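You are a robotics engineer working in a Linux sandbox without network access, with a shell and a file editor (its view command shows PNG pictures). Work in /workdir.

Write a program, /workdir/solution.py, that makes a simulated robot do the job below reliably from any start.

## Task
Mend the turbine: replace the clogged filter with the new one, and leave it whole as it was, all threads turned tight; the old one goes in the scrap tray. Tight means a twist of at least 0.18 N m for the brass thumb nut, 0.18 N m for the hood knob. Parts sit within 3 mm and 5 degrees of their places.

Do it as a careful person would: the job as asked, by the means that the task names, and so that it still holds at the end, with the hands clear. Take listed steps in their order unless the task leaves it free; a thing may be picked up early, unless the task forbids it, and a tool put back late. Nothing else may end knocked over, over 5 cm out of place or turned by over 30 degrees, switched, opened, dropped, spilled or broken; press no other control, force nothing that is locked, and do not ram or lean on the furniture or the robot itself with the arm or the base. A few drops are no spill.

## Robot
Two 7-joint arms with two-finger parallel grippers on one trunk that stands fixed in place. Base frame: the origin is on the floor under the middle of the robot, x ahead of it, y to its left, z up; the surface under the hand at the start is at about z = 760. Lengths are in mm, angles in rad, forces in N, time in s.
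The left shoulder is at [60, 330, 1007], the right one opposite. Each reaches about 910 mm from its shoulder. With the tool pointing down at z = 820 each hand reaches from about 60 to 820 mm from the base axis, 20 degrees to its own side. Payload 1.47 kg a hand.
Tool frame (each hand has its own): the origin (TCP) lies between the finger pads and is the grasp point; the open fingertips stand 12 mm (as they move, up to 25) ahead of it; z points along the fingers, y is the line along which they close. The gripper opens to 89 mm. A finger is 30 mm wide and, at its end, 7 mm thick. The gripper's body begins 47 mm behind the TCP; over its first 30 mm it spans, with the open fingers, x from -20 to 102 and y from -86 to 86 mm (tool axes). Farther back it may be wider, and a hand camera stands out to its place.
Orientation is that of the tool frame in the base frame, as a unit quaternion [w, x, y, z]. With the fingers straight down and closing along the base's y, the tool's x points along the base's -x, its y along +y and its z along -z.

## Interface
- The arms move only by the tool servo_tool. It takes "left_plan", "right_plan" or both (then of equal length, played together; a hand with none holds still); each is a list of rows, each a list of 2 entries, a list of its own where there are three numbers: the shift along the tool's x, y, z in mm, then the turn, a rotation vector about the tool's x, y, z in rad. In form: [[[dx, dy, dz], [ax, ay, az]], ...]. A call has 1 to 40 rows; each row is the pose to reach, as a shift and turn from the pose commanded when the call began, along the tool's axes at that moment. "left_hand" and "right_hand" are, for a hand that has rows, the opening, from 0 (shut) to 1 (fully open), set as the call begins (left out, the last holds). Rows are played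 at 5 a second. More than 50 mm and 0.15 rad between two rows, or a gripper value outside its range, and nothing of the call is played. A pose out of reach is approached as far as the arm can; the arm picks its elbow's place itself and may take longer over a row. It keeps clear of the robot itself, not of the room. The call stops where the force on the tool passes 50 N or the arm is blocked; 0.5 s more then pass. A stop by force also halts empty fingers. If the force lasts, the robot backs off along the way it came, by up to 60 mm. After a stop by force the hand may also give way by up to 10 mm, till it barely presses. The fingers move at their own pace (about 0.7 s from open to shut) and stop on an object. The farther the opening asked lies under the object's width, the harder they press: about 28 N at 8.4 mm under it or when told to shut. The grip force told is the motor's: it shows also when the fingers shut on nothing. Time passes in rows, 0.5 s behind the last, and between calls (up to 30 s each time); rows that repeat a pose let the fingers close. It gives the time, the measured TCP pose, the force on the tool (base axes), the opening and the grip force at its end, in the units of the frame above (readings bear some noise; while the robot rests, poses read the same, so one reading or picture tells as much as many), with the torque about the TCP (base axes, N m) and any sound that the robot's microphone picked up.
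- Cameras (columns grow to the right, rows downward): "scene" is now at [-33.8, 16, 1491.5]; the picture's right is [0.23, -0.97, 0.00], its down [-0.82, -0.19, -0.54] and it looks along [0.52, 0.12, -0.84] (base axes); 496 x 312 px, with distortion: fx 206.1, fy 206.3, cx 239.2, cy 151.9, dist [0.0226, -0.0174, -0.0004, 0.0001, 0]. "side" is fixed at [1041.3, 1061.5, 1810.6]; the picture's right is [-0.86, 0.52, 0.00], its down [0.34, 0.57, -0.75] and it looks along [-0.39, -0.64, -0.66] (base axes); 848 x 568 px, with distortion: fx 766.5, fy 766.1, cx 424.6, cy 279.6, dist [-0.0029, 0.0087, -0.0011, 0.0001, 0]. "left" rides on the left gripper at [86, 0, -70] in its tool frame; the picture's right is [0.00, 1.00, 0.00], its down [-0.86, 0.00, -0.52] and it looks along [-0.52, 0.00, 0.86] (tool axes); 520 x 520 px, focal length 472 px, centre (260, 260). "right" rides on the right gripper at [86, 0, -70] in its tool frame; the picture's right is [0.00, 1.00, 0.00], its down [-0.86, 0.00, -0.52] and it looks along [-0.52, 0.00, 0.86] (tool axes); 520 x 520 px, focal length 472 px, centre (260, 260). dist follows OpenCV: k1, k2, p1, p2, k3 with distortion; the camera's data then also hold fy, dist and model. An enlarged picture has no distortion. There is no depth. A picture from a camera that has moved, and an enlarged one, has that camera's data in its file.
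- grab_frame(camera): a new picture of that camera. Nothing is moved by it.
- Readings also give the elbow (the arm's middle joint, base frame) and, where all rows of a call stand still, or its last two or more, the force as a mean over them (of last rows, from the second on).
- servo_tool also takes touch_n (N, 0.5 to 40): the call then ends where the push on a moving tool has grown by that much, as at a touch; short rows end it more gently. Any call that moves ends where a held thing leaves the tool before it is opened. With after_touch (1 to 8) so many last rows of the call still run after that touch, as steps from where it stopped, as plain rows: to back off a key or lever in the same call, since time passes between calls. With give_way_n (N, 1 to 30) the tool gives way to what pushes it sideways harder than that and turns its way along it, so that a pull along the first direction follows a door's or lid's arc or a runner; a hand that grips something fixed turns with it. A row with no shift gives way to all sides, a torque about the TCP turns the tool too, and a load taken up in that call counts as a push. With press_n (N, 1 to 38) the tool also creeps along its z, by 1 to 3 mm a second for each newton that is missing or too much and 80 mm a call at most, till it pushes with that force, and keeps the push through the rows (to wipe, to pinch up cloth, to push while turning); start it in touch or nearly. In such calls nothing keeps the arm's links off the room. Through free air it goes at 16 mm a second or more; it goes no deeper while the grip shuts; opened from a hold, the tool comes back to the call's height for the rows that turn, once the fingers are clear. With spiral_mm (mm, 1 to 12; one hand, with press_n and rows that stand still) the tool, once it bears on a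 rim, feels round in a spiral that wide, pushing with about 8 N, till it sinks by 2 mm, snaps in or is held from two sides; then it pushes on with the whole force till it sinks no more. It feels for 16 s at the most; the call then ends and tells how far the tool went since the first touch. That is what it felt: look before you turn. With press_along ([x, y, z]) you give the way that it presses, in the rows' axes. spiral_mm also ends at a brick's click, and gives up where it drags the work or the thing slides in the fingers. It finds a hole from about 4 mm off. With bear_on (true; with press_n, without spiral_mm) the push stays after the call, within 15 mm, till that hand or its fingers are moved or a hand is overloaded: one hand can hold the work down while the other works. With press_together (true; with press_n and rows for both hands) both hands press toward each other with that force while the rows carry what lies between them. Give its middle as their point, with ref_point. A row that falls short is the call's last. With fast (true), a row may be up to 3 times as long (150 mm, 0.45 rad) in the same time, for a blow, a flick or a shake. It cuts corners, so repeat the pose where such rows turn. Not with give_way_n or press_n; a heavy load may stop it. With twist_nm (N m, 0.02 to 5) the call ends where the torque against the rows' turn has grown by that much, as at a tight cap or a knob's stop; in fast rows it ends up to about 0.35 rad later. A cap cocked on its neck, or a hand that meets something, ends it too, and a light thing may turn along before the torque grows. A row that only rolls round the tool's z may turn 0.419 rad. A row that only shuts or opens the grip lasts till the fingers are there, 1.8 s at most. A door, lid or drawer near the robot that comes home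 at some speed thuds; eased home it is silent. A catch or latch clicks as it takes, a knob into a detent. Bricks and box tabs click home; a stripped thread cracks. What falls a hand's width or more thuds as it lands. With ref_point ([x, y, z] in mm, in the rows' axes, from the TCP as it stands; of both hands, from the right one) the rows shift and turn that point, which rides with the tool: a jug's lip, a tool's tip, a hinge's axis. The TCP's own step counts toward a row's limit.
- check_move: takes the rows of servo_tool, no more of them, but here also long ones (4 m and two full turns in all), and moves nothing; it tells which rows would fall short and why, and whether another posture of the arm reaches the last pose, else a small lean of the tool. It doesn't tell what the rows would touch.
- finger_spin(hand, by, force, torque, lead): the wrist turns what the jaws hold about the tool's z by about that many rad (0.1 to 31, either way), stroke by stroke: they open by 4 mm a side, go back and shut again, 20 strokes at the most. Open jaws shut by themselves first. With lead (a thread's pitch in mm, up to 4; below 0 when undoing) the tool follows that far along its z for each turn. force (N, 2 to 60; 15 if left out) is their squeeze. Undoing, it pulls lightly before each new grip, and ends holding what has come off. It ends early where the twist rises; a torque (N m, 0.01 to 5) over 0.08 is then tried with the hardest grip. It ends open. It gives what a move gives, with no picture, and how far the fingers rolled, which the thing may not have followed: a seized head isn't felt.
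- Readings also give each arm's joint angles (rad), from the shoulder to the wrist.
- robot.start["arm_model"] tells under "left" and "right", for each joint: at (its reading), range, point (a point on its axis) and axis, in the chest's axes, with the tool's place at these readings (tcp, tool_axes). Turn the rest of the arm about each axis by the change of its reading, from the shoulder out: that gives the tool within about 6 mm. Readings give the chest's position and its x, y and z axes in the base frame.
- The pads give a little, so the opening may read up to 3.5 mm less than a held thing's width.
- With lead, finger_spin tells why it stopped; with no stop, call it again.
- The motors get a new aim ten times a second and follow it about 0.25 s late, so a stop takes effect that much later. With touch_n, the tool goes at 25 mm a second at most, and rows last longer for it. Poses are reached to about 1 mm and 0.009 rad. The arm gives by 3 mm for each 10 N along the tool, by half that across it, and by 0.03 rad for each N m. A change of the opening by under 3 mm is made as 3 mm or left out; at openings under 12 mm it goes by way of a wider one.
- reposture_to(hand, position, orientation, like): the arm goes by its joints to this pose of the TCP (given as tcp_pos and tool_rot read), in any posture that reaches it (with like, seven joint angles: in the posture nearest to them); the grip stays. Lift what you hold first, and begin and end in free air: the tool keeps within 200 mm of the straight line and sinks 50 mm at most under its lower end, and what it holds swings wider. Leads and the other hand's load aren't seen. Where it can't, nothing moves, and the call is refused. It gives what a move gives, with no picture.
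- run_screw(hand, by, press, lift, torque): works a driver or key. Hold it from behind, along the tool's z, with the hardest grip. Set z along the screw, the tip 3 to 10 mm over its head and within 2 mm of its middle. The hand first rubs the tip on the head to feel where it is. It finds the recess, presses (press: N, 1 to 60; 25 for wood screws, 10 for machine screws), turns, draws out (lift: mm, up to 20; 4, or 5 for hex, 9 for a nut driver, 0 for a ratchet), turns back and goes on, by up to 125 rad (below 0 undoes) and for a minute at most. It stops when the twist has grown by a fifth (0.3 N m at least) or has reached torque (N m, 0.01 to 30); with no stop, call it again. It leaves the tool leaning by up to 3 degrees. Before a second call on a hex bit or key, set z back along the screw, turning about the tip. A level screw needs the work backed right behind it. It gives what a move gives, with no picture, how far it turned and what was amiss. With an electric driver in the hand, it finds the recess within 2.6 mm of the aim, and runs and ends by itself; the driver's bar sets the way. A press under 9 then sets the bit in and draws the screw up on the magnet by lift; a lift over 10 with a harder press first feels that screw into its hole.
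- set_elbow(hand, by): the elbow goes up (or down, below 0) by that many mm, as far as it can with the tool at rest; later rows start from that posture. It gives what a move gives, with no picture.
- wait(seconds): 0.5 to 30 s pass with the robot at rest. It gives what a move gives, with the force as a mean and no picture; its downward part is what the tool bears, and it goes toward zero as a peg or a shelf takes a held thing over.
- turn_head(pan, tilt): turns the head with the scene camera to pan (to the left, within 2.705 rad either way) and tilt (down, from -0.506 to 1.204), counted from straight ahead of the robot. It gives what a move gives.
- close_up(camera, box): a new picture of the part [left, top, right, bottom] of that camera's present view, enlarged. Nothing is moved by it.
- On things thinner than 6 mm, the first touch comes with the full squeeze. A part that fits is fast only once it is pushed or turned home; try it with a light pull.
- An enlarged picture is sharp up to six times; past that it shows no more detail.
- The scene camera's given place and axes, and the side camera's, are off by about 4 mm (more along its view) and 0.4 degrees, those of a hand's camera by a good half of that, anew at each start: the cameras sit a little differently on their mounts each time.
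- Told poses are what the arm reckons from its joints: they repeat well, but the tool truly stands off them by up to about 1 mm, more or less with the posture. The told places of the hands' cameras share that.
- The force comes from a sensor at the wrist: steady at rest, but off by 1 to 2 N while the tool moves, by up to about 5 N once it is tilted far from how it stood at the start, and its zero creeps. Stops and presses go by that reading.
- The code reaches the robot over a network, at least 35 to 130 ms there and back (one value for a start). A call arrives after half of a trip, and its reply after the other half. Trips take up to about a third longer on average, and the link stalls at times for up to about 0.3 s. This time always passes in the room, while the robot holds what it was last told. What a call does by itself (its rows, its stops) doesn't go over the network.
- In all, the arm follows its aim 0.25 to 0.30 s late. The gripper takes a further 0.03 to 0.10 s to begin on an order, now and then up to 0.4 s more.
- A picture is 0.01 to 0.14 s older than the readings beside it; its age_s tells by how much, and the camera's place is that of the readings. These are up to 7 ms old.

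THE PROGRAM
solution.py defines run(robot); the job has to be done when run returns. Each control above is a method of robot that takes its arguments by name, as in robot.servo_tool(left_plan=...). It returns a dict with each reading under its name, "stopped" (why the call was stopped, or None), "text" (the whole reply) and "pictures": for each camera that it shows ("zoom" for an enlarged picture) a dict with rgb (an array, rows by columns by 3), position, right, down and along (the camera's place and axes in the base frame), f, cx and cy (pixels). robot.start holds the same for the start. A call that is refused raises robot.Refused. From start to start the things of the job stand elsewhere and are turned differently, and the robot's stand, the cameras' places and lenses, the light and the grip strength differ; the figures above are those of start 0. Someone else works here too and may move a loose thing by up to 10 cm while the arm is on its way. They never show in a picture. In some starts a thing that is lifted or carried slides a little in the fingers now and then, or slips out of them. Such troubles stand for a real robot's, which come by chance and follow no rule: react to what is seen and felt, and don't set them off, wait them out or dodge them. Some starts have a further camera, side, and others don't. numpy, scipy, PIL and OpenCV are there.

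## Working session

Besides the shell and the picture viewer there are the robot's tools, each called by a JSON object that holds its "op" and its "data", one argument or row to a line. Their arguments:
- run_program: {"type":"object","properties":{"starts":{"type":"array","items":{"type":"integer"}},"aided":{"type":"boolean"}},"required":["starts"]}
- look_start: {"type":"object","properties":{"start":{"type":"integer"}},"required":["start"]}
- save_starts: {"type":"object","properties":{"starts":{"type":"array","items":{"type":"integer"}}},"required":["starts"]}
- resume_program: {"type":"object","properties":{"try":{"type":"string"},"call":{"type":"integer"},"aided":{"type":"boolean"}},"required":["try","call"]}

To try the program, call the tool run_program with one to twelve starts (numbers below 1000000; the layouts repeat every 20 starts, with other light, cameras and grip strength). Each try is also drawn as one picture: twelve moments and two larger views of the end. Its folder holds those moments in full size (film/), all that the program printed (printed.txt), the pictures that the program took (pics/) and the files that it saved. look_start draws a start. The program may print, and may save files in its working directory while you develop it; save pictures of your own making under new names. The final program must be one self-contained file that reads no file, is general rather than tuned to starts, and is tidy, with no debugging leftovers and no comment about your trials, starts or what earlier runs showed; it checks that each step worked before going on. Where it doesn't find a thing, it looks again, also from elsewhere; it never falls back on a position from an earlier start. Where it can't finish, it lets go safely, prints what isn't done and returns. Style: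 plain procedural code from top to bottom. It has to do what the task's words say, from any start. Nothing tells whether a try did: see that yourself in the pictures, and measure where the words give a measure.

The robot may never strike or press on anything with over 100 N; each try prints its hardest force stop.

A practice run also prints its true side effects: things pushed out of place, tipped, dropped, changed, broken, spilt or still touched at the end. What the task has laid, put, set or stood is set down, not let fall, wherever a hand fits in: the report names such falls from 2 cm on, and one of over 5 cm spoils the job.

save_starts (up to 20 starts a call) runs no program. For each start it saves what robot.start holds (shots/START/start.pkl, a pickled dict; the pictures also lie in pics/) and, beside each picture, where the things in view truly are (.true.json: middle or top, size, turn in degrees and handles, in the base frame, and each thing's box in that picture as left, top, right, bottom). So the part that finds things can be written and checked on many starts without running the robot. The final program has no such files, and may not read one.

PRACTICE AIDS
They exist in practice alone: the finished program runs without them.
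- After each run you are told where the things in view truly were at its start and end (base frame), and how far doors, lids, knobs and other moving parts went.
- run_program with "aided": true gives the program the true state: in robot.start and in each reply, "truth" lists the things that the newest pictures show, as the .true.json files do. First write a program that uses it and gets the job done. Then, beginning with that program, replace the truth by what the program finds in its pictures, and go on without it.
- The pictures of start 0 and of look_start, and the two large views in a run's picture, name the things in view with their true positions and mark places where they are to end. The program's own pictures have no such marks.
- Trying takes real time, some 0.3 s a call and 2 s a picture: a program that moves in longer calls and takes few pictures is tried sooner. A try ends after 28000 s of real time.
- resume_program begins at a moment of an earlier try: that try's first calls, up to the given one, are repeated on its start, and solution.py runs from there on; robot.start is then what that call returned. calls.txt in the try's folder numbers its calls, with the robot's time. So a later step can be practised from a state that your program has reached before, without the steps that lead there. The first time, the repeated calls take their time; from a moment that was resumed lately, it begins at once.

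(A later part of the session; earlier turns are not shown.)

```bash
cd /workdir && cmp solution.py old/final_071.py && ls runs/072_start253 && cat runs/072_start253/printed.txt && tail -n 45 runs/072_start253/calls.txt | cut -c1-260; echo ------; tail -n 30 runs/072_start252/calls.txt | cut -c1-260
```

```text
calls.txt
film
film.png
pics
printed.txt
solution.py
Done.
281 1067.3 s close_up
282 1068.9 s servo_tool
283 1069.0 s close_up
284 1069.6 s close_up
285 1070.8 s servo_tool
286 1074.5 s servo_tool
287 1074.6 s grab_frame
288 1083.9 s servo_tool
289 1084.0 s close_up
290 1085.0 s servo_tool
291 1088.3 s servo_tool
292 1088.5 s grab_frame
293 1098.6 s servo_tool
294 1098.7 s close_up
295 1100.6 s servo_tool
296 1103.5 s servo_tool
297 1106.1 s servo_tool
298 1107.8 s servo_tool
299 1108.8 s servo_tool
300 1115.8 s servo_tool
301 1116.0 s grab_frame
302 1116.3 s close_up
303 1118.4 s servo_tool
304 1120.0 s servo_tool
305 1128.7 s servo_tool
306 1130.6 s servo_tool
307 1131.5 s servo_tool
308 1133.0 s servo_tool
309 1139.7 s servo_tool
310 1205.1 s finger_spin
311 1212.2 s servo_tool
312 1261.3 s finger_spin
313 1275.1 s finger_spin
314 1276.1 s servo_tool
315 1278.0 s servo_tool
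316 1279.1 s servo_tool
317 1283.0 s servo_tool
318 1283.1 s grab_frame
319 1285.2 s servo_tool
320 1285.3 s close_up
321 1287.0 s servo_tool
322 1287.1 s close_up
323 1292.4 s servo_tool
324 1292.5 s close_up
325 1294.5 s servo_tool
------
294 1108.7 s servo_tool
295 1111.3 s servo_tool
296 1112.5 s servo_tool
297 1113.5 s servo_tool
298 1120.3 s servo_tool
299 1120.4 s grab_frame
300 1120.7 s close_up
301 1122.7 s servo_tool
302 1124.3 s servo_tool
303 1132.9 s servo_tool
304 1135.0 s servo_tool
305 1135.8 s servo_tool
306 1137.2 s servo_tool
307 1143.6 s servo_tool
308 1207.6 s finger_spin
309 1215.0 s servo_tool
310 1263.5 s finger_spin
311 1276.5 s finger_spin
312 1277.5 s servo_tool
313 1279.2 s servo_tool
314 1280.5 s servo_tool
315 1283.5 s servo_tool
316 1283.5 s grab_frame
317 1285.6 s servo_tool
318 1285.7 s close_up
319 1287.3 s servo_tool
320 1287.3 s close_up
321 1291.8 s servo_tool
322 1291.8 s close_up
323 1292.9 s servo_tool
```

View /workdir/runs/072_start253/film.png

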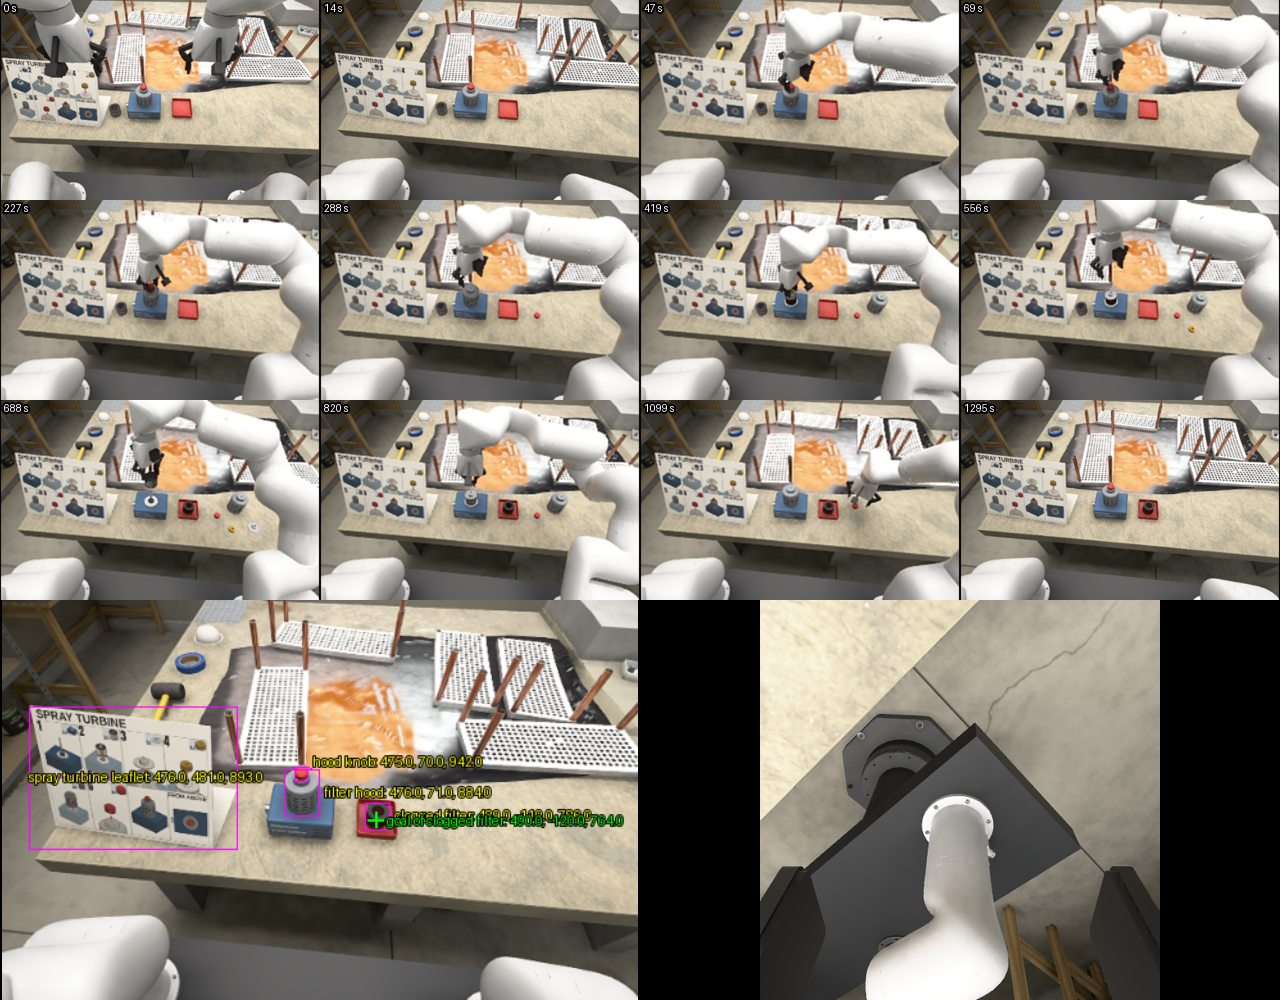

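```bash
cd /workdir && grep -n "^def " solution.py
```

```text
75:def radius_of(shape):
79:def height_of(shape):
83:def size_of(shape):
88:def girth_of(shape):
94:def rise_of(shape, tilt):
100:def axis_of(place):
105:def standing(shape, foot):
109:def around(xy, radius, *levels):
115:def shell(shape, place):
122:def grid(centre, span, step):
127:def turned_outline(shape, feet, axes, eye, count=36):
168:def straight_outline(edges, places, count=24):
180:def project(pic, points):
187:def sample(image, pixels):
192:def log_colour(pic):
196:def tints(pic):
203:def colour_mask(pic, colour):
209:def coloured_patch(pic, colour, level, size):
217:def edge_field(pic, blur):
231:def edge_support(pic, outline, blur):
243:def fit(pic, model, centre, span, step, weight=None):
265:def fit_upright(pic, shape, near, span, rise=0.0):
271:def fit_floating(pic, shape, near, span):
282:def fit_askew(pic, shape, near, span, rise):
296:def fit_straight(pic, edges, near, span, turn_span):
304:def likely_pixels(pic, name, near):
316:def fit_resting(pic, name, near, span, only_standing=False):
357:def fit_held(pic, pose, name):
384:def leaning(position, bearing, lean=0.0):
388:def raised(pose, by):
392:def turned(pose, by):
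396:def attitude(pose):
401:def along(bearing):
405:def heading(place):
411:def stretch(xy, hand=None):
415:def stud_pose(z, turn=0.0):
419:def spare_reach(pose):
426:def facing(spot, bearing, distance):
434:def lowest(pose, corners):
438:def reading(name):
442:def measured():
451:def use_hand(hand):
456:def move(*goals, step=40.0, settle=0, **options):
489:def grip_at(pose, place):
495:def held_place(pose):
501:def held_foot(pose):
507:def end_hold():
514:def check_hold():
524:def set_fingers(opening):
528:def feel_to(z, force=3.0, step=2.0):
533:def spin(by, pitch, torque):
543:def camera_axes(pic):
547:def with_mount(pic, mount):
554:def enlarge(camera, view, size, points):
561:def hand_picture(points=None):
574:def head_picture(points):
581:def turn_head(pan, tilt):
588:def placed(points, place):
592:def within(xy, place, half_sides):
597:def surface(xy):
608:def seat_of(name):
612:def leaflet_stand():
619:def obstacles(skip=None):
630:def clearance(pose, points, opening, held=None):
645:def cleared(pose, points):
657:def unwind():
669:def follow(path):
684:def travel(goal):
689:def route(start, goal):
707:def carry(goal):
717:def roomiest(name, poses, costs):
732:def plan_grip(name, place, endwise=False):
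761:def plan_stud_grip(name, place):
780:def pose_for(spot, bearing):
791:def plan_release(spot):
801:def park(hand):
811:def change_hand(hand):
817:def map_bare_table():
838:def survey():
862:def calibrate():
900:def sight_stud():
925:def case_unmoved():
932:def sight_on_stud(name):
950:def is_seated(name, place):
954:def viewpoints(name, spot, distance, beyond=0.0):
970:def notice_moves(skip, pic=None):
980:def look_down(name, spot, view):
990:def scan_bench(name, spots):
1000:def hover_over(name, place):
1016:def search(name):
1034:def gauge_held():
1050:def close_on(name):
1057:def let_go():
1064:def parking_spot(name, taker=None):
1090:def set_down(spot):
1107:def within_grasp(name):
1111:def grasp(name):
1124:def take_over(name):
1133:def hand_over(name):
1139:def pick_up(name):
1148:def comes_up():
1157:def unscrew(name):
1179:def lift_off_stud(name):
1185:def take_off(name, place):
1203:def get_hold(name):
1217:def put_on(name):
1244:def screw_tight(name):
1270:def find(name):
1281:def remove(name):
1290:def hold_upright(name):
1301:def sight_tray():
1314:def in_tray(name, pic):
1319:def scrap(name):
1330:def check(name):
1337:def install(name):
1352:def clear_away(name):
1359:def put_away(name):
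1369:def put_down_here(name):
1378:def worked(step, name):
1387:def free_hand(name):
1397:def attempt(step, name):
1419:def work(steps):
1429:def run(robot):
```

```bash
cd /workdir && sed -n 1,74p solution.py && sed -n 436,542p solution.py && sed -n 1145,1433p solution.py
```

```text
"""Mend the spray turbine: swap its clogged filter for the new one.

One hand takes the stack apart (knob, hood, nut, plate, filter), parks the parts on bare table, stands the old
filter in the scrap tray and builds the stack up again on the new filter. Things are found by fitting their
outlines to the edges in a picture. A part that slips or is moved is looked for, stood up and taken again.
Lengths are in mm, angles in rad, places in the base frame.
"""
from itertools import product

import cv2
import numpy as np
from scipy.ndimage import distance_transform_edt, label
from scipy.optimize import least_squares
from scipy.sparse import csr_matrix
from scipy.sparse.csgraph import dijkstra
from scipy.spatial import cKDTree
from scipy.spatial.transform import Rotation

UP = np.array([0.0, 0.0, 1.0])
TABLE, TRAY_FLOOR, DECK, STUD_TIP, RACK_TOP = 760.0, 764.0, 835.0, 942.0, 970.0
SHOULDERS = {'left': np.array([60.0, 330.0]), 'right': np.array([60.0, -330.0])}
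OTHER = {'left': 'right', 'right': 'left'}
CAMERA = np.array([86.0, 0.0, -70.0])  # this and the next two in the tool's axes
FINGERTIPS = np.array([(-15, 0, 25), (15, 0, 25)])
BODY = np.array([(-20, 0, -28), (-36, 0, -47), (-53, 0, -75), (103, 0, -47)])  # corners that come lowest in a lean
PADS = 19.0  # how far ahead of the TCP a part is gripped
FULL_OPENING = 89.0
HOVER = 18.0  # how high a part is carried over the table
LEANS = (-1.35, 0.75)  # how far the tool may lean, camera up and camera down
EASY_REACH, FULL_REACH = 690.0, 715.0  # how far from its shoulder a hand works upright over the table
SIGHT_REACH = 840.0  # how far from its shoulder it can take a close look
PLAIN_POSTURE = [0.0, -0.2, 0.0, 1.7, 0.0, 1.6, 0.0]  # joint angles with the elbow up and the wrist untwisted
TWIST = 0.3  # N m, well over the 0.18 that counts as tight

# Turned shapes as corners (radius, level), from the underside round the outside to the top.
FILTER = [(16, 0), (27.55, 0), (27.85, 1.2), (27.85, 41.6), (27.85, 44.3), (27.55, 45), (16.4, 45), (16, 43.2)]
PLATE = [(4.5, 0), (27.75, 0), (27.75, 3), (11.9, 3), (11.9, 12.5), (11.4, 14), (4.5, 14)]
NUT = [(5.33, 0), (13.72, 0), (13.72, 13), (5.33, 13)]
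HOOD = [(4.3, 80.5), (34.8, 80.5), (35.8, 0), (37.5, 0), (37.05, 84.15), (19.8, 84.15), (19.8, 96.65), (18.95, 99),
        (3.62, 99)]
KNOB = [(3.6, 0), (14.6, 0), (14.45, 13.9), (10.95, 17), (0, 17)]
STUD_END = [(0, -8), (3, -8), (3, -1), (2, 0), (0, 0)]
HOOD_AND_KNOB = HOOD[:-1] + [(radius, level + 99) for radius, level in KNOB[1:]]

# seat: level of the foot when fitted; waist: how high over its foot it is gripped, and its width there;
# tilts: the ways it can come to rest; even: it looks the same either way up; thread: the length of its thread.
STANDING, LYING, PROPPED, INVERTED = 0.0, np.pi / 2, 2.47, np.pi
PARTS = {
    'old filter': dict(shape=FILTER, seat=839.0, waist=(39.5, 55.7), tilts=(STANDING, LYING), even=True),
    'new filter': dict(shape=FILTER, seat=839.0, waist=(39.5, 55.7), tilts=(STANDING, LYING), even=True, colour='grey'),
    'plate': dict(shape=PLATE, seat=884.0, waist=(10.0, 23.4), tilts=(STANDING, INVERTED), colour='grey'),
    'nut': dict(shape=NUT, seat=898.0, waist=(7.5, 27.5), tilts=(STANDING, LYING), even=True, colour='brass',
                pitch=1.25, thread=9.0),
    'hood': dict(shape=HOOD, seat=835.0, waist=(91.0, 39.6), tilts=(STANDING, LYING, INVERTED, PROPPED), colour='grey'),
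    'knob': dict(shape=KNOB, seat=934.0, waist=(8.0, 29.3), tilts=(STANDING, LYING, INVERTED), colour='red',
                 pitch=1.0, thread=6.0),
}

# Straight edges of the other things, about their own middles.
CASE_EDGES = [(-59, -79, 834), (59, -79, 834), (59, 79, 834), (-59, 79, 834), (-59, -79, 834)]
TRAY_EDGES = [(-54, -49, 785), (54, -49, 785), (54, 49, 785), (-54, 49, 785), (-54, -49, 785)]
LEAFLET_EDGES = [(96, -210, 761), (-96, -210, 761), (52, -210, 1025), (52, 210, 1025), (-96, 210, 761),
                 (-96, -210, 761)]

S = {}  # what is known of the arm and of the bench


class Setback(Exception):
    """A step did not work as it should."""


# ---------------------------------------------------------------- shapes
# The place of a part is (x, y, z of its middle, tilt of its axis, bearing toward which its top is tilted).



def reading(name):
    return S['reading'][S['hand'] + '_' + name]


def measured():
    position = np.array(reading('tcp_pos'), float)
    turn = Rotation.from_quat(np.roll(reading('tool_rot'), -1)).as_matrix() * [1, -1, -1]
    lean = np.cross(UP, turn[:, 2]) / np.sinc(np.arccos(min(turn[2, 2], 1.0)) / np.pi)
    bearing = (Rotation.from_rotvec(-lean) * Rotation.from_matrix(turn)).as_rotvec()[2]
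    rough = heading(position) + reading('joint angles')[6] * (1 if S['hand'] == 'left' else -1)
    return np.r_[position, bearing + 2 * np.pi * round((rough - bearing) / (2 * np.pi)), lean[:2]]


def use_hand(hand):
    S['hand'] = hand
    S['pose'] = measured()


def move(*goals, step=40.0, settle=0, **options):
    """Go through the goals on straight lines. False if a touch, a twist or the arm's length ended the move early."""
    path = [S['pose']]
    for goal in goals:
        way = goal - path[-1]
        rows = int(max(np.linalg.norm(way[:3]) / step, np.linalg.norm(way[3:]) / 0.14)) + 1
        path += list(np.linspace(path[-1], goal, rows + 1)[1:])
    path += path[-1:] * settle
    for first in range(1, len(path), 40):
        start, poses = S['pose'], path[first:first + 40]
        back = attitude(start).T
        plan = [[(back @ (pose - start)[:3]).tolist(), Rotation.from_matrix(back @ attitude(pose)).as_rotvec().tolist()]
                for pose in poses]
        S['reading'] = S['robot'].servo_tool(**{S['hand'] + '_plan': plan}, **options)
        stop, reached = S['reading']['stopped'], measured()
        S['pose'] = poses[-1].copy()
        short = np.linalg.norm((reached - S['pose'])[:3]) > 6
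        if stop and "row's line" in stop and np.allclose(np.delete(start, 2), np.delete(poses[-1], 2), atol=0.01):
            S['pose'][2] = reached[2]
        elif stop or short or 'spiral_mm' in options:
            S['pose'] = reached
        elif 'press_n' in options:
            S['pose'][2] = reached[2]
        elif not options:
            S['pose'] += (reached - S['pose']) * [0.5, 0.5, 0.5, 0.3, 0.3, 0.3]
        check_hold()
        if stop and not {'touch_n', 'twist_nm', 'spiral_mm'} & set(options):
            raise Setback('the arm was stopped: ' + stop)
        if stop or short:
            return False
    return True


def grip_at(pose, place):
    """How a part at this place lies in the fingers: its middle in the tool's axes, and its pitch toward the camera."""
    axes, axis = attitude(pose), axis_of(place)
    return (place[:3] - pose[:3]) @ axes, np.arctan2(axis @ axes[:, 0], -axis @ axes[:, 2])


def held_place(pose):
    middle, pitch = S['grip']
    x, y, z = attitude(pose) @ [np.sin(pitch), 0, -np.cos(pitch)]
    return np.r_[pose[:3] + attitude(pose) @ middle, np.arctan2(np.hypot(x, y), z), np.arctan2(y, x)]


def held_foot(pose):
    """The level of the held part's lowest point."""
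    place = held_place(pose)
    return place[2] - rise_of(PARTS[S['held']]['shape'], place[3])


def end_hold():
    """Count the hand as empty, and keep track of how far it has turned the hood."""
    if S['held'] == 'hood':
        S['hood turn'] += S['pose'][3] - S['grip bearing']
    S['held'] = None


def check_hold():
    name = S['held']
    if name and (reading('width') < S['width'] - 6 or 'left the tool' in (S['reading']['stopped'] or '')):
        end_hold()
        if name not in S['stack']:
            below = held_place(S['pose'])[:2]
            S['loose'][name] = standing(PARTS[name]['shape'], np.r_[below, surface(below)])
        raise Setback('the %s slipped from the fingers' % name)


def set_fingers(opening):
    move(S['pose'], **{S['hand'] + '_hand': min(opening / FULL_OPENING, 1.0)})


def feel_to(z, force=3.0, step=2.0):
    """Go straight up or down to z; True if the tool met something on the way."""
    return not move(raised(S['pose'], z - S['pose'][2]), step=step, touch_n=force)


def spin(by, pitch, torque):
    """Turn a threaded part stroke by stroke (clockwise if by is positive); return why that ended, if it did."""
    lead = pitch if by > 0 else -pitch
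    S['reading'] = S['robot'].finger_spin(hand=S['hand'], by=by, force=15, torque=torque, lead=lead)
    S['pose'] = measured()
    return S['reading']['stopped'] or ''


# ---------------------------------------------------------------- the cameras

        hand_over(name)


def comes_up():
    """Pull lightly on the held part; True if it follows, else the pull is taken off again."""
    start, level = S['pose'], measured()[2]
    if move(raised(start, 10.0), step=1.0, settle=1, touch_n=5.0) and measured()[2] > level + 4:
        return True
    move(start)
    return False


def unscrew(name):
    """Break the held part loose, run it up its thread, and end holding it free."""
    pitch = PARTS[name]['pitch']
    S['held'] = None
    spin(-3, pitch, 0.45)
    for _ in range(10):
        ended = spin(-31, pitch, 0.08)
        if 'come off' in ended:
            close_on(name)
        elif ended:
            # Where it catches, it is eased back and then turned on under a light pull.
            move(stud_pose(S['pose'][2]))
            close_on(name)
            move(turned(S['pose'], -1.1), twist_nm=0.15)
            move(raised(S['pose'], 1.5))
            move(turned(raised(S['pose'], 0.7), 2.6), twist_nm=0.45)
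        if ended and comes_up():
            return
        S['held'] = None
    raise Setback('the %s does not come off its thread' % name)


def lift_off_stud(name):
    if feel_to(S['pose'][2] + STUD_TIP + 12 - held_foot(S['pose']), force=10.0, step=4.0):
        raise Setback('the %s does not lift off the stud' % name)
    S['stack'].remove(name)


def take_off(name, place):
    """Take the top part off the stud, righting it if it hangs askew and unscrewing it if it is on a thread."""
    shape, seated = PARTS[name]['shape'], is_seated(name, place)
    pose = plan_stud_grip(name, seat_of(name) if seated else place)
    set_fingers(S['width'] + 14)
    move(pose - np.r_[max(20.0, STUD_TIP + 35 - pose[2]) * attitude(pose)[:, 2], 0, 0, 0])
    move(pose, step=3.0, touch_n=4.0)
    if np.linalg.norm((S['pose'] - pose)[:3]) > 3.5:
        raise Setback('the fingers did not get round the %s' % name)
    close_on(name)
    if place[3] and not seated:
        foot = place[2] - height_of(shape) / 2 + 8 + radius_of(shape) * np.sin(place[3])
        move(raised(pose, 5.0), pose_for(np.r_[S['stud'], foot], pose[3]), step=2.0, touch_n=10.0)
    if 'pitch' in PARTS[name] and (seated or not comes_up()):
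        unscrew(name)
    lift_off_stud(name)


def get_hold(name):
    """Take the part from the stud or from the bench, wherever it is."""
    if name in S['stack']:
        sight_stud()
        place = sight_on_stud(name)
        if place is not None:
            notice_moves(name)
            return take_off(name, place)
        S['stack'].remove(name)
        S['loose'][name] = standing(PARTS[name]['shape'], np.r_[S['stud'], DECK])
    notice_moves(name)
    pick_up(name)


def put_on(name):
    """Lower the held part over the stud, down to its seat or to the start of its thread."""
    part = PARTS[name]
    bearing = heading(S['stud']) + 2.4 * ('pitch' in part)
    if name == 'hood':  # its louvres are to face as they did
        bearing += np.clip((S['grip bearing'] - S['hood turn'] - bearing + np.pi) % (2 * np.pi) - np.pi, -2.4, 2.4)
    rest = np.r_[S['stud'], part['seat'] + part.get('thread', 0.0)]
    carry(raised(pose_for(rest, bearing), STUD_TIP + 16 - rest[2]))
    if not case_unmoved():
        raise Setback('the turbine is no longer where it stood')
    if not gauge_held():
        raise Setback('the %s sits askew in the fingers' % name)
    pose = pose_for(rest, bearing)
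    if not move(raised(pose, STUD_TIP + 5 - rest[2]), step=4.0, settle=1):
        raise Setback('the arm fell short of the stud')
    S['stack'].append(name)
    for _ in range(3):
        touched = feel_to(pose[2] - 16)
        if not touched:
            raise Setback('the %s met no seat' % name)
        if S['pose'][2] < pose[2] + 3.0:
            return
        move(S['pose'], press_n=8.0, spiral_mm=3.0)
        move(raised(S['pose'], 1.5))
    raise Setback('the %s does not go down the stud' % name)


def screw_tight(name):
    """Start the held part on its thread, and turn it until the twist is reached."""
    part, bearing = PARTS[name], S['pose'][3]
    spot = np.r_[S['stud'], part['seat']]
    offset = S['pose'] - pose_for(spot, bearing)
    move(*[pose_for(spot, bearing - turn) + offset for turn in np.linspace(0.12, 4.8, 40)], press_n=4.0, twist_nm=0.25)
    if comes_up():
        if part.get('even') and offset[2] < part['thread'] / 2:  # it slid past the thread, so it is upside down
            S['grip'] = (S['grip'][0], np.pi)
        raise Setback('the %s did not catch its thread' % name)
    S['held'] = None
    set_fingers(S['width'] + 12)
    hold, to_go = part['seat'] + part['waist'][0] + PADS, part['thread'] - part['pitch']
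    for _ in range(5):
        move(stud_pose(hold + max(to_go, 0), np.pi / 2))
        ended = spin(31, part['pitch'], TWIST)
        if ended:
            break
        to_go -= abs(S['reading']['fingers rolled']) * part['pitch'] / (2 * np.pi)
    if 'torque asked' not in ended:
        raise Setback('the %s does not get tight' % name)
    spin(1.0, part['pitch'], TWIST + 0.05)  # snug it up, as a stop in mid-stroke can come a little early


# ---------------------------------------------------------------- the job

def find(name):
    """Look the bench over, choose the hand, and sight the turbine with it."""
    for hand in SHOULDERS:
        park(hand)
    survey()
    S['worker'] = 'right' if stretch(S['stud'], 'right') < max(635, stretch(S['stud'], 'left')) else 'left'
    use_hand(S['worker'])
    if not calibrate():
        raise Setback('the hand camera did not see the %s well enough' % name)


def remove(name):
    """Take the part off and park it; if it slipped on the way and rests firmly on the table, it stays there."""
    if name in S['loose'] and search(name):
        if S['loose'][name][3] in (STANDING, INVERTED) and surface(S['loose'][name][:2]) == TABLE:
            return
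    get_hold(name)
    set_down(parking_spot(name))


def hold_upright(name):
    """Take the part; one that lies askew in the fingers is first stood on the table and taken anew."""
    get_hold(name)
    for _ in range(5):
        if abs(S['grip'][1]) < 0.2:
            return
        set_down(parking_spot(name))
        pick_up(name)
    raise Setback('the %s does not come upright' % name)


def sight_tray():
    """Bring the held part over the tray, and renew the tray's place."""
    for go, height, turn in [(carry, 40, 0.0)] + [(travel, 110, turn) for turn in (0.0, 0.0, 2.1, -2.1, 0.0)]:
        go(raised(pose_for(np.r_[S['tray'][:2], TRAY_FLOOR], heading(S['tray']) + turn), height))
        pic = hand_picture()
        tray, support = fit_straight(pic, TRAY_EDGES, S['tray'], 120, 0.8)
        if support > 0.3:
            moved, S['tray'] = np.linalg.norm((tray - S['tray'])[:2]), tray
            if moved < 15:
                return
    raise Setback('the scrap tray was not seen')


def in_tray(name, pic):
    place, support = fit_resting(pic, name, S['tray'], 25)
    return place[3] == STANDING and support > 0.52


def scrap(name):
    hold_upright(name)
    if stretch(S['tray'][:2]) > FULL_REACH:
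        hand_over(name)
    sight_tray()
    set_down(np.r_[S['tray'][:2], TRAY_FLOOR])
    if not in_tray(name, hand_picture()):
        raise Setback('the %s does not rest in the tray' % name)
    change_hand(S['worker'])


def check(name):
    """See that the scrapped part is still in the tray; if not, put it back."""
    park(S['hand'])
    if not in_tray(name, head_picture(around(S['tray'], 90, TABLE, TABLE + 60))):
        scrap(name)


def install(name):
    if name not in S['stack'] and not S['sighted']:
        if not sight_stud():
            raise Setback('the tip of the stud was not seen')
    S['sighted'] = False
    hold_upright(name)
    put_on(name)
    if 'pitch' in PARTS[name]:
        screw_tight(name)
    let_go()
    S['sighted'] = sight_stud()
    if not is_seated(name, sight_on_stud(name)):
        raise Setback('the %s is not in its seat' % name)


def clear_away(name):
    """Make room for the working hand: the other one takes a parked part to its own side of the bench."""
    take_over(name)
    set_down(parking_spot(name, S['hand']))
    change_hand(S['worker'])


def put_away(name):
    """Stand on the bench what is still held, unless it is fast on the stud, and take the open fingers clear."""
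    if S['held'] and name in S['stack'] and comes_up():
        lift_off_stud(name)
    if S['held'] and name not in S['stack']:
        set_down(parking_spot(name))
    else:
        let_go()


def put_down_here(name):
    """Lower what is still held until it meets something, and take the open fingers clear."""
    if S['held']:
        feel_to(S['pose'][2] + TABLE - 10 - held_foot(S['pose']))
        if name not in S['stack']:
            S['loose'][name] = held_place(S['pose'])
    let_go()


def worked(step, name):
    try:
        step(name)
    except (Setback, S['robot'].Refused) as trouble:
        print('Setback:', trouble)
        return False
    return True


def free_hand(name):
    for way in (put_away, put_away, put_down_here):
        if worked(way, name):
            break
    worked(change_hand, S['worker'])
    if name in S['loose'] and np.linalg.norm(S['loose'][name][:2] - S['stud']) < radius_of(PARTS[name]['shape']) + 2:
        del S['loose'][name]  # it fell over the stud, so that is where to look first
        S['stack'].append(name)


def attempt(step, name):
    """Try a step up to six times, freeing the hand and making room after a setback; True once it has worked."""
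    S['vain searches'] = 0
    for _ in range(6):
        S['crowded'] = False
        if worked(step, name):
            return True
        free_hand(name)
        if S['vain searches'] >= 3:
            break
        parked = [other for other in ('hood', 'knob', 'nut', 'plate')
                  if other != name and other in S['loose'] and stretch(S['loose'][other][:2]) < FULL_REACH]
        if S['crowded'] and parked and step is not clear_away:
            attempt(clear_away, parked[0])
    return False


STEPS = [(find, 'turbine'), (remove, 'knob'), (remove, 'hood'), (remove, 'nut'), (remove, 'plate'),
         (scrap, 'old filter'), (install, 'new filter'), (install, 'plate'), (install, 'nut'), (install, 'hood'),
         (install, 'knob'), (check, 'old filter')]


def work(steps):
    for number, (step, name) in enumerate(steps):
        if not attempt(step, name):
            print('Not done:', ', '.join('%s the %s' % (left.__name__, what) for left, what in steps[number:]))
            break
    else:
        print('Done.')
    attempt(park, S['hand'])


def run(robot):
    S.update(robot=robot, reading=robot.start, worker='right', held=None, width=0.0, sighted=False, mount=np.zeros(6),
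             blocked=[], loose={}, stack=['old filter', 'plate', 'nut', 'hood', 'knob'])
    S['head shift'], S['hood turn'] = np.zeros(2), 0.0
    work(STEPS)
```

```bash
cd /workdir && ls dev old | head -120; grep -l -i "twist_nm" dev/* old/*.py 2>/dev/null | head -20; for s in 247 249 250 251 252 253 254 255 257 258 259 264; do echo "$s: $(awk '$4=="finger_spin"{printf "%s(%.0f) ", $1, $2-p} {p=$2}' runs/072_start$s/calls.txt)"; done
```

```text
dev:
base.py
build.sh
e1.py
e2.py
e3.py
ed.py
evheld.py
full.py
hoodfit.py
mont.py
p_topple.py
parkmc.py
parksim.py
parksim2.py
probe.py
prof.py
rec.py
refit.py
resume.py
routes.py
see.py
show.sh
summ.py
sup.py
t1.py
t2.py
t3.py
t3b.py
t4.py
tune.py
tune2.py
tune3.py
tune4.py
util.py
vis.py

old:
final_058.py
final_066.py
final_068_parkfix.py
final_071.py
src_023
src_024
src_025
src_037
src_039
src_053
src_058
src_063
src_065
src_068
src_070
src_071
dev/full.py
old/final_058.py
old/final_066.py
old/final_068_parkfix.py
old/final_071.py
247: 46(12) 47(64) 48(75) 49(32) 93(12) 94(66) 95(75) 96(31) 277(65) 279(70) 280(16) 338(64) 340(50) 341(13) 
249: 46(11) 47(62) 48(63) 49(46) 93(11) 94(76) 95(74) 96(17) 240(64) 242(70) 243(13) 301(64) 303(51) 304(12) 
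250: 46(11) 47(62) 48(75) 49(30) 93(12) 94(75) 95(74) 96(77) 97(40) 241(65) 243(70) 244(13) 302(65) 304(49) 305(12) 
251: 46(12) 47(63) 48(76) 49(31) 93(12) 94(62) 95(74) 96(84) 97(12) 250(64) 252(82) 253(12) 311(64) 313(51) 314(14) 
252: 46(12) 47(62) 48(74) 49(30) 93(12) 94(74) 95(73) 96(64) 97(12) 247(63) 249(80) 250(15) 308(64) 310(48) 311(13) 
253: 46(11) 47(64) 48(76) 49(31) 93(12) 94(66) 95(64) 96(45) 244(63) 246(72) 247(8) 310(65) 312(49) 313(14) 
254: 46(12) 47(64) 48(76) 49(31) 93(11) 94(65) 95(74) 96(31) 261(64) 263(71) 264(15) 322(64) 324(50) 325(12) 
255: 46(11) 47(75) 48(72) 49(17) 95(11) 96(74) 97(72) 98(35) 255(63) 257(70) 258(13) 316(63) 318(51) 319(12) 
257: 46(11) 47(74) 48(62) 49(32) 93(12) 94(63) 95(72) 96(52) 246(63) 248(78) 249(8) 307(63) 309(49) 310(11) 
258: 46(11) 47(62) 48(75) 49(30) 94(12) 95(75) 96(74) 97(17) 244(64) 246(70) 247(13) 306(65) 308(50) 309(16) 
259: 46(11) 47(63) 48(74) 49(31) 109(12) 110(63) 111(74) 112(59) 260(64) 262(73) 263(8) 321(64) 323(51) 324(12) 
264: 46(11) 47(75) 48(76) 49(17) 93(12) 94(75) 95(74) 96(31) 261(64) 263(81) 264(8) 322(63) 324(49) 325(13) 
```

```bash
cd /workdir && cat dev/probe.py; cat dev/build.sh
```

```text
def run(robot):
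    robot = Spy(robot)
    S.update(robot=robot, reading=robot.start, held=None, mount=np.zeros(6), loose={}, stack=[])
    use_hand('left')
    close_on('nut')
    start = S['pose'].copy()
    def go(dz, a):
        S['reading'] = robot.servo_tool(left_plan=[[[0, 0, -dz], [0, 0, -a]]] * 4)
        print(dz, a, reading('tcp_pos'), reading('joint angles')[6], reading('ft_force'), reading('wrist_torque'), reading('width'))
    for k in range(8): go(-0.04, -0.14)
    go(1.5, 0)
    for k in range(14):
        go(0.04, 0.14)
        if abs(reading('wrist_torque')[2]) > 0.3: break
    go(2, 0); go(2, 0)
#!/bin/bash
cd /workdir; cat src/[a-e]_*.py > dev/full.py
if [ "$1" = final ]; then sed '/^#DEV-BEGIN/,/^#DEV-END/d; /#DEV$/d' dev/full.py > solution.py; else cp dev/full.py solution.py; fi
python3 -m py_compile solution.py && wc -l solution.py
```

```bash
cd /workdir && cat > solution.py <<'EOF'
import numpy as np


def run(robot):
    still = [[[0, 0, 0], [0, 0, 0]]]
    r = robot.servo_tool(right_plan=still * 4)
    zero = r['right_wrist_torque'][2]
    print('open', r['right_tcp_pos'], r['right_width'], r['right_wrist_torque'])
    r = robot.servo_tool(right_plan=still * 6, right_hand=0.0)
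    print('shut', r['right_width'], r['right_gripper_force'], r['right_wrist_torque'])
    for k in range(40):
        r = robot.servo_tool(right_plan=[[[0, 0, 0], [0, 0, 0.015]]] * 4)
        twist = r['right_wrist_torque'][2] - zero
        print('turned %.3f rad, twist %.3f' % (0.015 * (k + 1), twist))
        if abs(twist) > 0.24:
            break
    robot.servo_tool(right_plan=still * 4, right_hand=0.5)
    robot.servo_tool(right_plan=[[[0, 0, -40], [0, 0, 0]], [[0, 0, -80], [0, 0, 0]]])
EOF
```

```text
(no output)
```

{"op": "resume_program", "data": {
  "try": "072_start253",
  "call": 313
}}

```text
start 253: the program ran to its end; ended at 1285 s after 6 calls; force stops 0; side effects: none; picture: runs/073_start253/film.png
truly, at the start (base frame, mm): new filter middle [453.0, 220.0, 782.0], turned 178.0 degrees; filter hood middle [475.0, 70.0, 884.0], turned -90.0 degrees; hood knob middle [475.0, 70.0, 942.0], turned -90.0 degrees; scrap tray top [490.0, -120.0, 764.0], turned -90.0 degrees; scrap tray middle [490.0, -120.0, 772.0], turned -90.0 degrees; spray turbine middle [475.0, 77.0, 851.0], turned -90.0 degrees; rack pole middle [634.0, 268.0, 874.0], turned -152.0 degrees; spray turbine leaflet middle [476.0, 481.0, 893.0], turned -94.0 degrees
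truly, at the end (base frame, mm): new filter middle [476.0, 70.0, 861.0], turned -56.0 degrees; filter hood middle [476.0, 71.0, 884.0], turned -90.0 degrees; hood knob middle [475.0, 70.0, 942.0], turned -155.0 degrees; clogged filter middle [489.0, -119.0, 786.0], turned -85.0 degrees; scrap tray top [490.0, -120.0, 764.0], turned -90.0 degrees; spray turbine middle [475.0, 77.0, 851.0], turned -90.0 degrees; rack pole middle [648.0, 93.0, 874.0], turned 161.0 degrees; rack pole middle [634.0, 268.0, 874.0], turned -152.0 degrees; scrap tray middle [490.0, -120.0, 772.0], turned -90.0 degrees; spray turbine leaflet middle [476.0, 481.0, 893.0], turned -94.0 degrees
open [475.5, 69.5, 961.0] 44.8 [0.05, 0.02, 0.0]
shut 28.8 28.4 [-0.33, 0.31, -0.1]
turned 0.015 rad, twist 0.190
turned 0.030 rad, twist 0.320
```

```bash
cd /workdir && cp old/final_071.py solution.py && cmp solution.py runs/072_start253/solution.py && echo restored && grep -H "" runs/071_start*/printed.txt runs/072_start*/printed.txt | grep -v "Done\.$"; echo; grep -l "^Done\.$" runs/071_start*/printed.txt runs/072_start*/printed.txt | wc -l
python3 - <<'EOF'
from PIL import Image, ImageDraw
starts=[247,249,250,251,252,253,254,255,257,258,259,264]
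W=Image.new('RGB',(4*400,3*300))
for i,s in enumerate(starts):
    im=Image.open(f'runs/072_start{s}/film.png').crop((0,600,640,1000)).resize((400,250))
    W.paste(im,((i%4)*400,(i//4)*300+20))
    ImageDraw.Draw(W).text(((i%4)*400+4,(i//4)*300+4),str(s),fill='white')
W.save('/workdir/ends_072.png')
EOF
```

```text
restored
runs/071_start237/printed.txt:Setback: the fingers did not get round the new filter
runs/071_start238/printed.txt:Setback: the nut slipped from the fingers
runs/071_start240/printed.txt:Setback: the knob slipped from the fingers
runs/071_start240/printed.txt:Setback: the knob slipped from the fingers
runs/071_start240/printed.txt:Setback: the arm had wound itself up
runs/072_start247/printed.txt:Setback: the new filter does not go down the stud
runs/072_start254/printed.txt:Setback: the fingers did not close on the plate
runs/072_start255/printed.txt:Setback: the hood slipped from the fingers
runs/072_start259/printed.txt:Setback: the hood slipped from the fingers
runs/072_start264/printed.txt:Setback: the plate slipped from the fingers

24
```

View /workdir/ends_072.png

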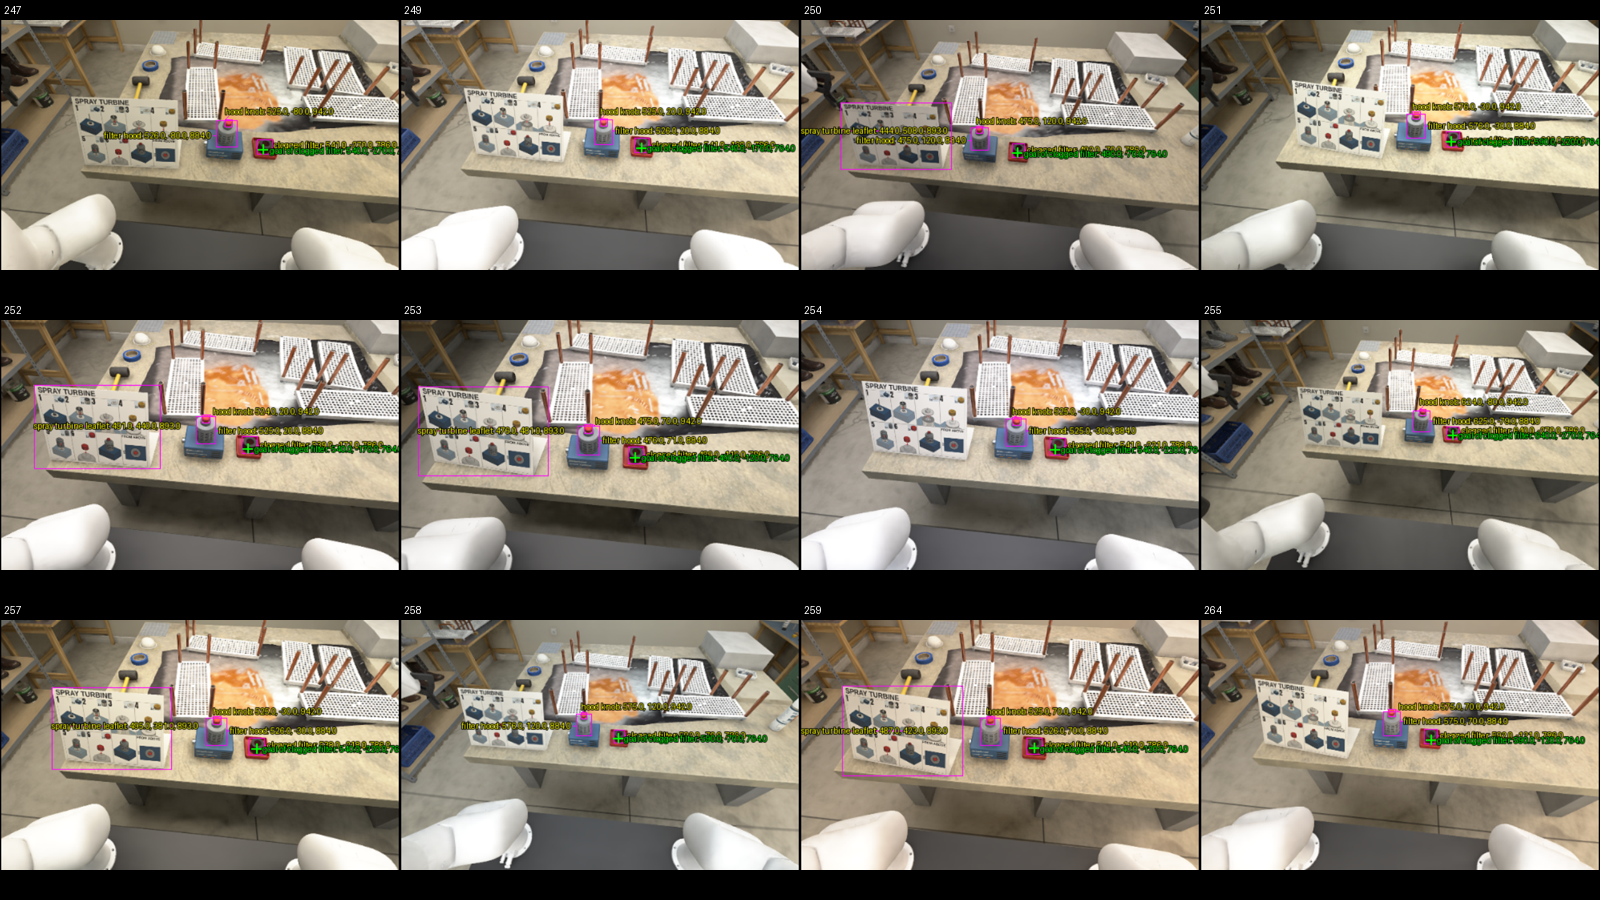

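View /workdir/runs/072_start259/film.png

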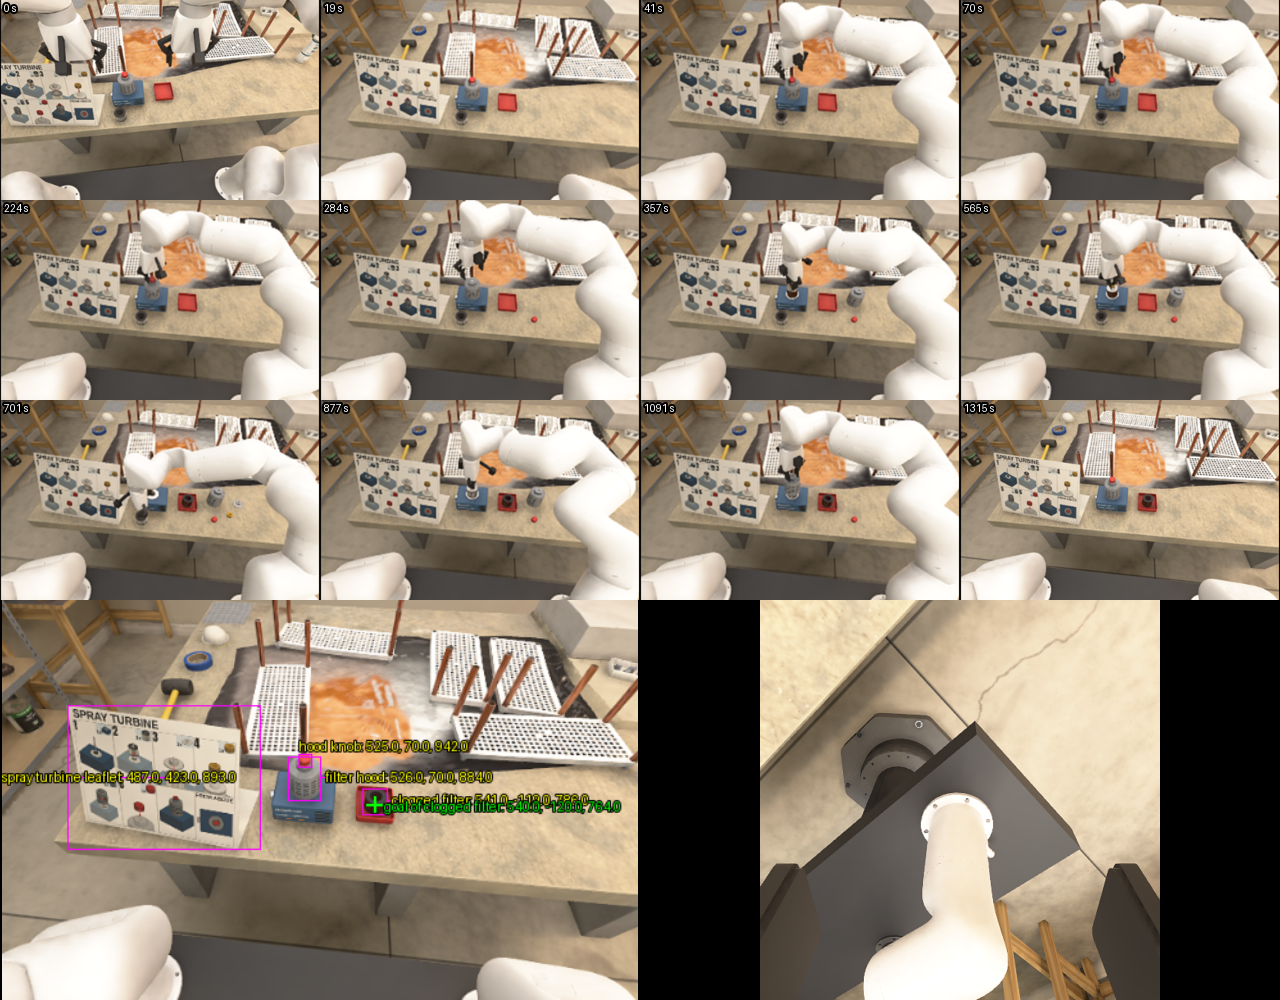

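```bash
cd /workdir && cp runs/073_start253/solution.py solution.py && head -8 solution.py
```

```text
import numpy as np


def run(robot):
    still = [[[0, 0, 0], [0, 0, 0]]]
    r = robot.servo_tool(right_plan=still * 4)
    zero = r['right_wrist_torque'][2]
    print('open', r['right_tcp_pos'], r['right_width'], r['right_wrist_torque'])
```

{"op": "resume_program", "data": {
  "try": "072_start253",
  "call": 247
}}

```text
start 253: the program ran to its end; ended at 1028 s after 20 calls; force stops 0; side effects: none; picture: runs/074_start253/film.png
truly, at the start (base frame, mm): new filter middle [453.0, 220.0, 782.0], turned 178.0 degrees; filter hood middle [475.0, 70.0, 884.0], turned -90.0 degrees; hood knob middle [475.0, 70.0, 942.0], turned -90.0 degrees; scrap tray top [490.0, -120.0, 764.0], turned -90.0 degrees; scrap tray middle [490.0, -120.0, 772.0], turned -90.0 degrees; spray turbine middle [475.0, 77.0, 851.0], turned -90.0 degrees; rack pole middle [634.0, 268.0, 874.0], turned -152.0 degrees; spray turbine leaflet middle [476.0, 481.0, 893.0], turned -94.0 degrees
truly, at the end (base frame, mm): new filter middle [476.0, 70.0, 861.0], turned -57.0 degrees; filter plate middle [476.0, 70.0, 891.0], turned -90.0 degrees; filter hood middle [530.0, -363.0, 809.0], turned 85.0 degrees; brass thumb nut middle [475.0, 70.0, 904.0], turned -16.0 degrees; hood knob middle [470.0, -266.0, 768.0], turned 153.0 degrees; clogged filter middle [489.0, -119.0, 786.0], turned -85.0 degrees; scrap tray top [490.0, -120.0, 764.0], turned -90.0 degrees; spray turbine middle [475.0, 77.0, 851.0], turned -90.0 degrees; rack pole middle [648.0, 93.0, 874.0], turned 161.0 degrees; rack pole middle [634.0, 268.0, 874.0], turned -152.0 degrees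; scrap tray middle [490.0, -120.0, 772.0], turned -90.0 degrees; spray turbine leaflet middle [476.0, 481.0, 893.0], turned -94.0 degrees
open [474.8, 70.0, 926.5] 40.8 [0.03, 0.0, 0.0]
shut 27.6 28.4 [-0.04, 0.22, -0.08]
turned 0.015 rad, twist 0.010
turned 0.030 rad, twist 0.120
turned 0.045 rad, twist 0.030
turned 0.060 rad, twist 0.000
turned 0.075 rad, twist 0.050
turned 0.090 rad, twist -0.030
turned 0.105 rad, twist -0.020
turned 0.120 rad, twist -0.050
turned 0.135 rad, twist -0.070
turned 0.150 rad, twist -0.030
turned 0.165 rad, twist -0.090
turned 0.180 rad, twist 0.010
turned 0.195 rad, twist 0.020
turned 0.210 rad, twist 0.100
turned 0.225 rad, twist 0.160
turned 0.240 rad, twist 0.280
```

```bash
cd /workdir && cp old/final_071.py solution.py && cmp solution.py runs/072_start253/solution.py && cmp solution.py runs/071_start240/solution.py && wc -l solution.py
```

```text
1433 solution.py
```

```bash
cd /workdir && cat > solution.py <<'EOF'
def run(robot):
    print(robot.start['text'])
    robot.servo_tool(right_plan=[[[0, 0, 0], [0, 0, 0]]] * 4, right_hand=0.5)
    robot.servo_tool(right_plan=[[[0, 0, -40], [0, 0, 0]], [[0, 0, -80], [0, 0, 0]]])
EOF
```

```text
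(no output)
```

{"op": "resume_program", "data": {
  "try": "072_start253",
  "call": 247
}}

```text
start 253: the program ran to its end; ended at 1000 s after 2 calls; force stops 0; side effects: none; picture: runs/075_start253/film.png
truly, at the start (base frame, mm): new filter middle [453.0, 220.0, 782.0], turned 178.0 degrees; filter hood middle [475.0, 70.0, 884.0], turned -90.0 degrees; hood knob middle [475.0, 70.0, 942.0], turned -90.0 degrees; scrap tray top [490.0, -120.0, 764.0], turned -90.0 degrees; scrap tray middle [490.0, -120.0, 772.0], turned -90.0 degrees; spray turbine middle [475.0, 77.0, 851.0], turned -90.0 degrees; rack pole middle [634.0, 268.0, 874.0], turned -152.0 degrees; spray turbine leaflet middle [476.0, 481.0, 893.0], turned -94.0 degrees
truly, at the end (base frame, mm): new filter middle [476.0, 70.0, 861.0], turned -57.0 degrees; filter plate middle [476.0, 70.0, 891.0], turned -90.0 degrees; filter hood middle [530.0, -363.0, 809.0], turned 85.0 degrees; brass thumb nut middle [475.0, 70.0, 904.0], turned -16.0 degrees; hood knob middle [470.0, -266.0, 768.0], turned 153.0 degrees; clogged filter middle [489.0, -119.0, 786.0], turned -85.0 degrees; scrap tray top [490.0, -120.0, 764.0], turned -90.0 degrees; spray turbine middle [475.0, 77.0, 851.0], turned -90.0 degrees; rack pole middle [648.0, 93.0, 874.0], turned 161.0 degrees; rack pole middle [634.0, 268.0, 874.0], turned -152.0 degrees; scrap tray middle [490.0, -120.0, 772.0], turned -90.0 degrees; spray turbine leaflet middle [476.0, 481.0, 893.0], turned -94.0 degrees
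clock: 997.2
left_tcp_pos: [270.1, 519.9, 1200.0]
left_tool_rot: [0.001, 0.934, 0.358, -0.001]
left_ft_force: [0.5, -0.5, 0.0]
left_mean force: [0.5, -0.41, 0.08]
left_wrist_torque: [0.06, 0.07, 0.01]
left_width: 88.8
left_gripper_force: 0.1
left_joint angles: [-0.154, -0.588, -0.332, 1.847, -0.187, 1.855, 0.246]
left_elbow: [-62.0, 328.0, 1278.1]
right_tcp_pos: [474.8, 70.0, 926.5]
right_tool_rot: [0.001, 0.79, -0.614, 0.003]
right_ft_force: [0.1, -0.4, 0.1]
right_mean force: [0.06, -0.36, 0.05]
right_wrist_torque: [0.04, 0.02, 0.0]
right_width: 40.8
right_gripper_force: 0.0
right_joint angles: [0.747, 0.391, 0.026, 1.646, -0.017, 1.107, 2.1]
right_elbow: [177.1, -220.1, 1257.8]
chest position: [-0.1, 0.0, 1007.0]
chest axes: [[1.0, 0.0, 0.0], [0.0, 1.0, 0.0], [0.0, 0.0, 1.0]]
head pan, tilt: [0.099, 0.901]
fingers rolled: 0.995
strokes: 1
```

```bash
cd /workdir && cp old/final_071.py solution.py
```

```text
(no output)
```

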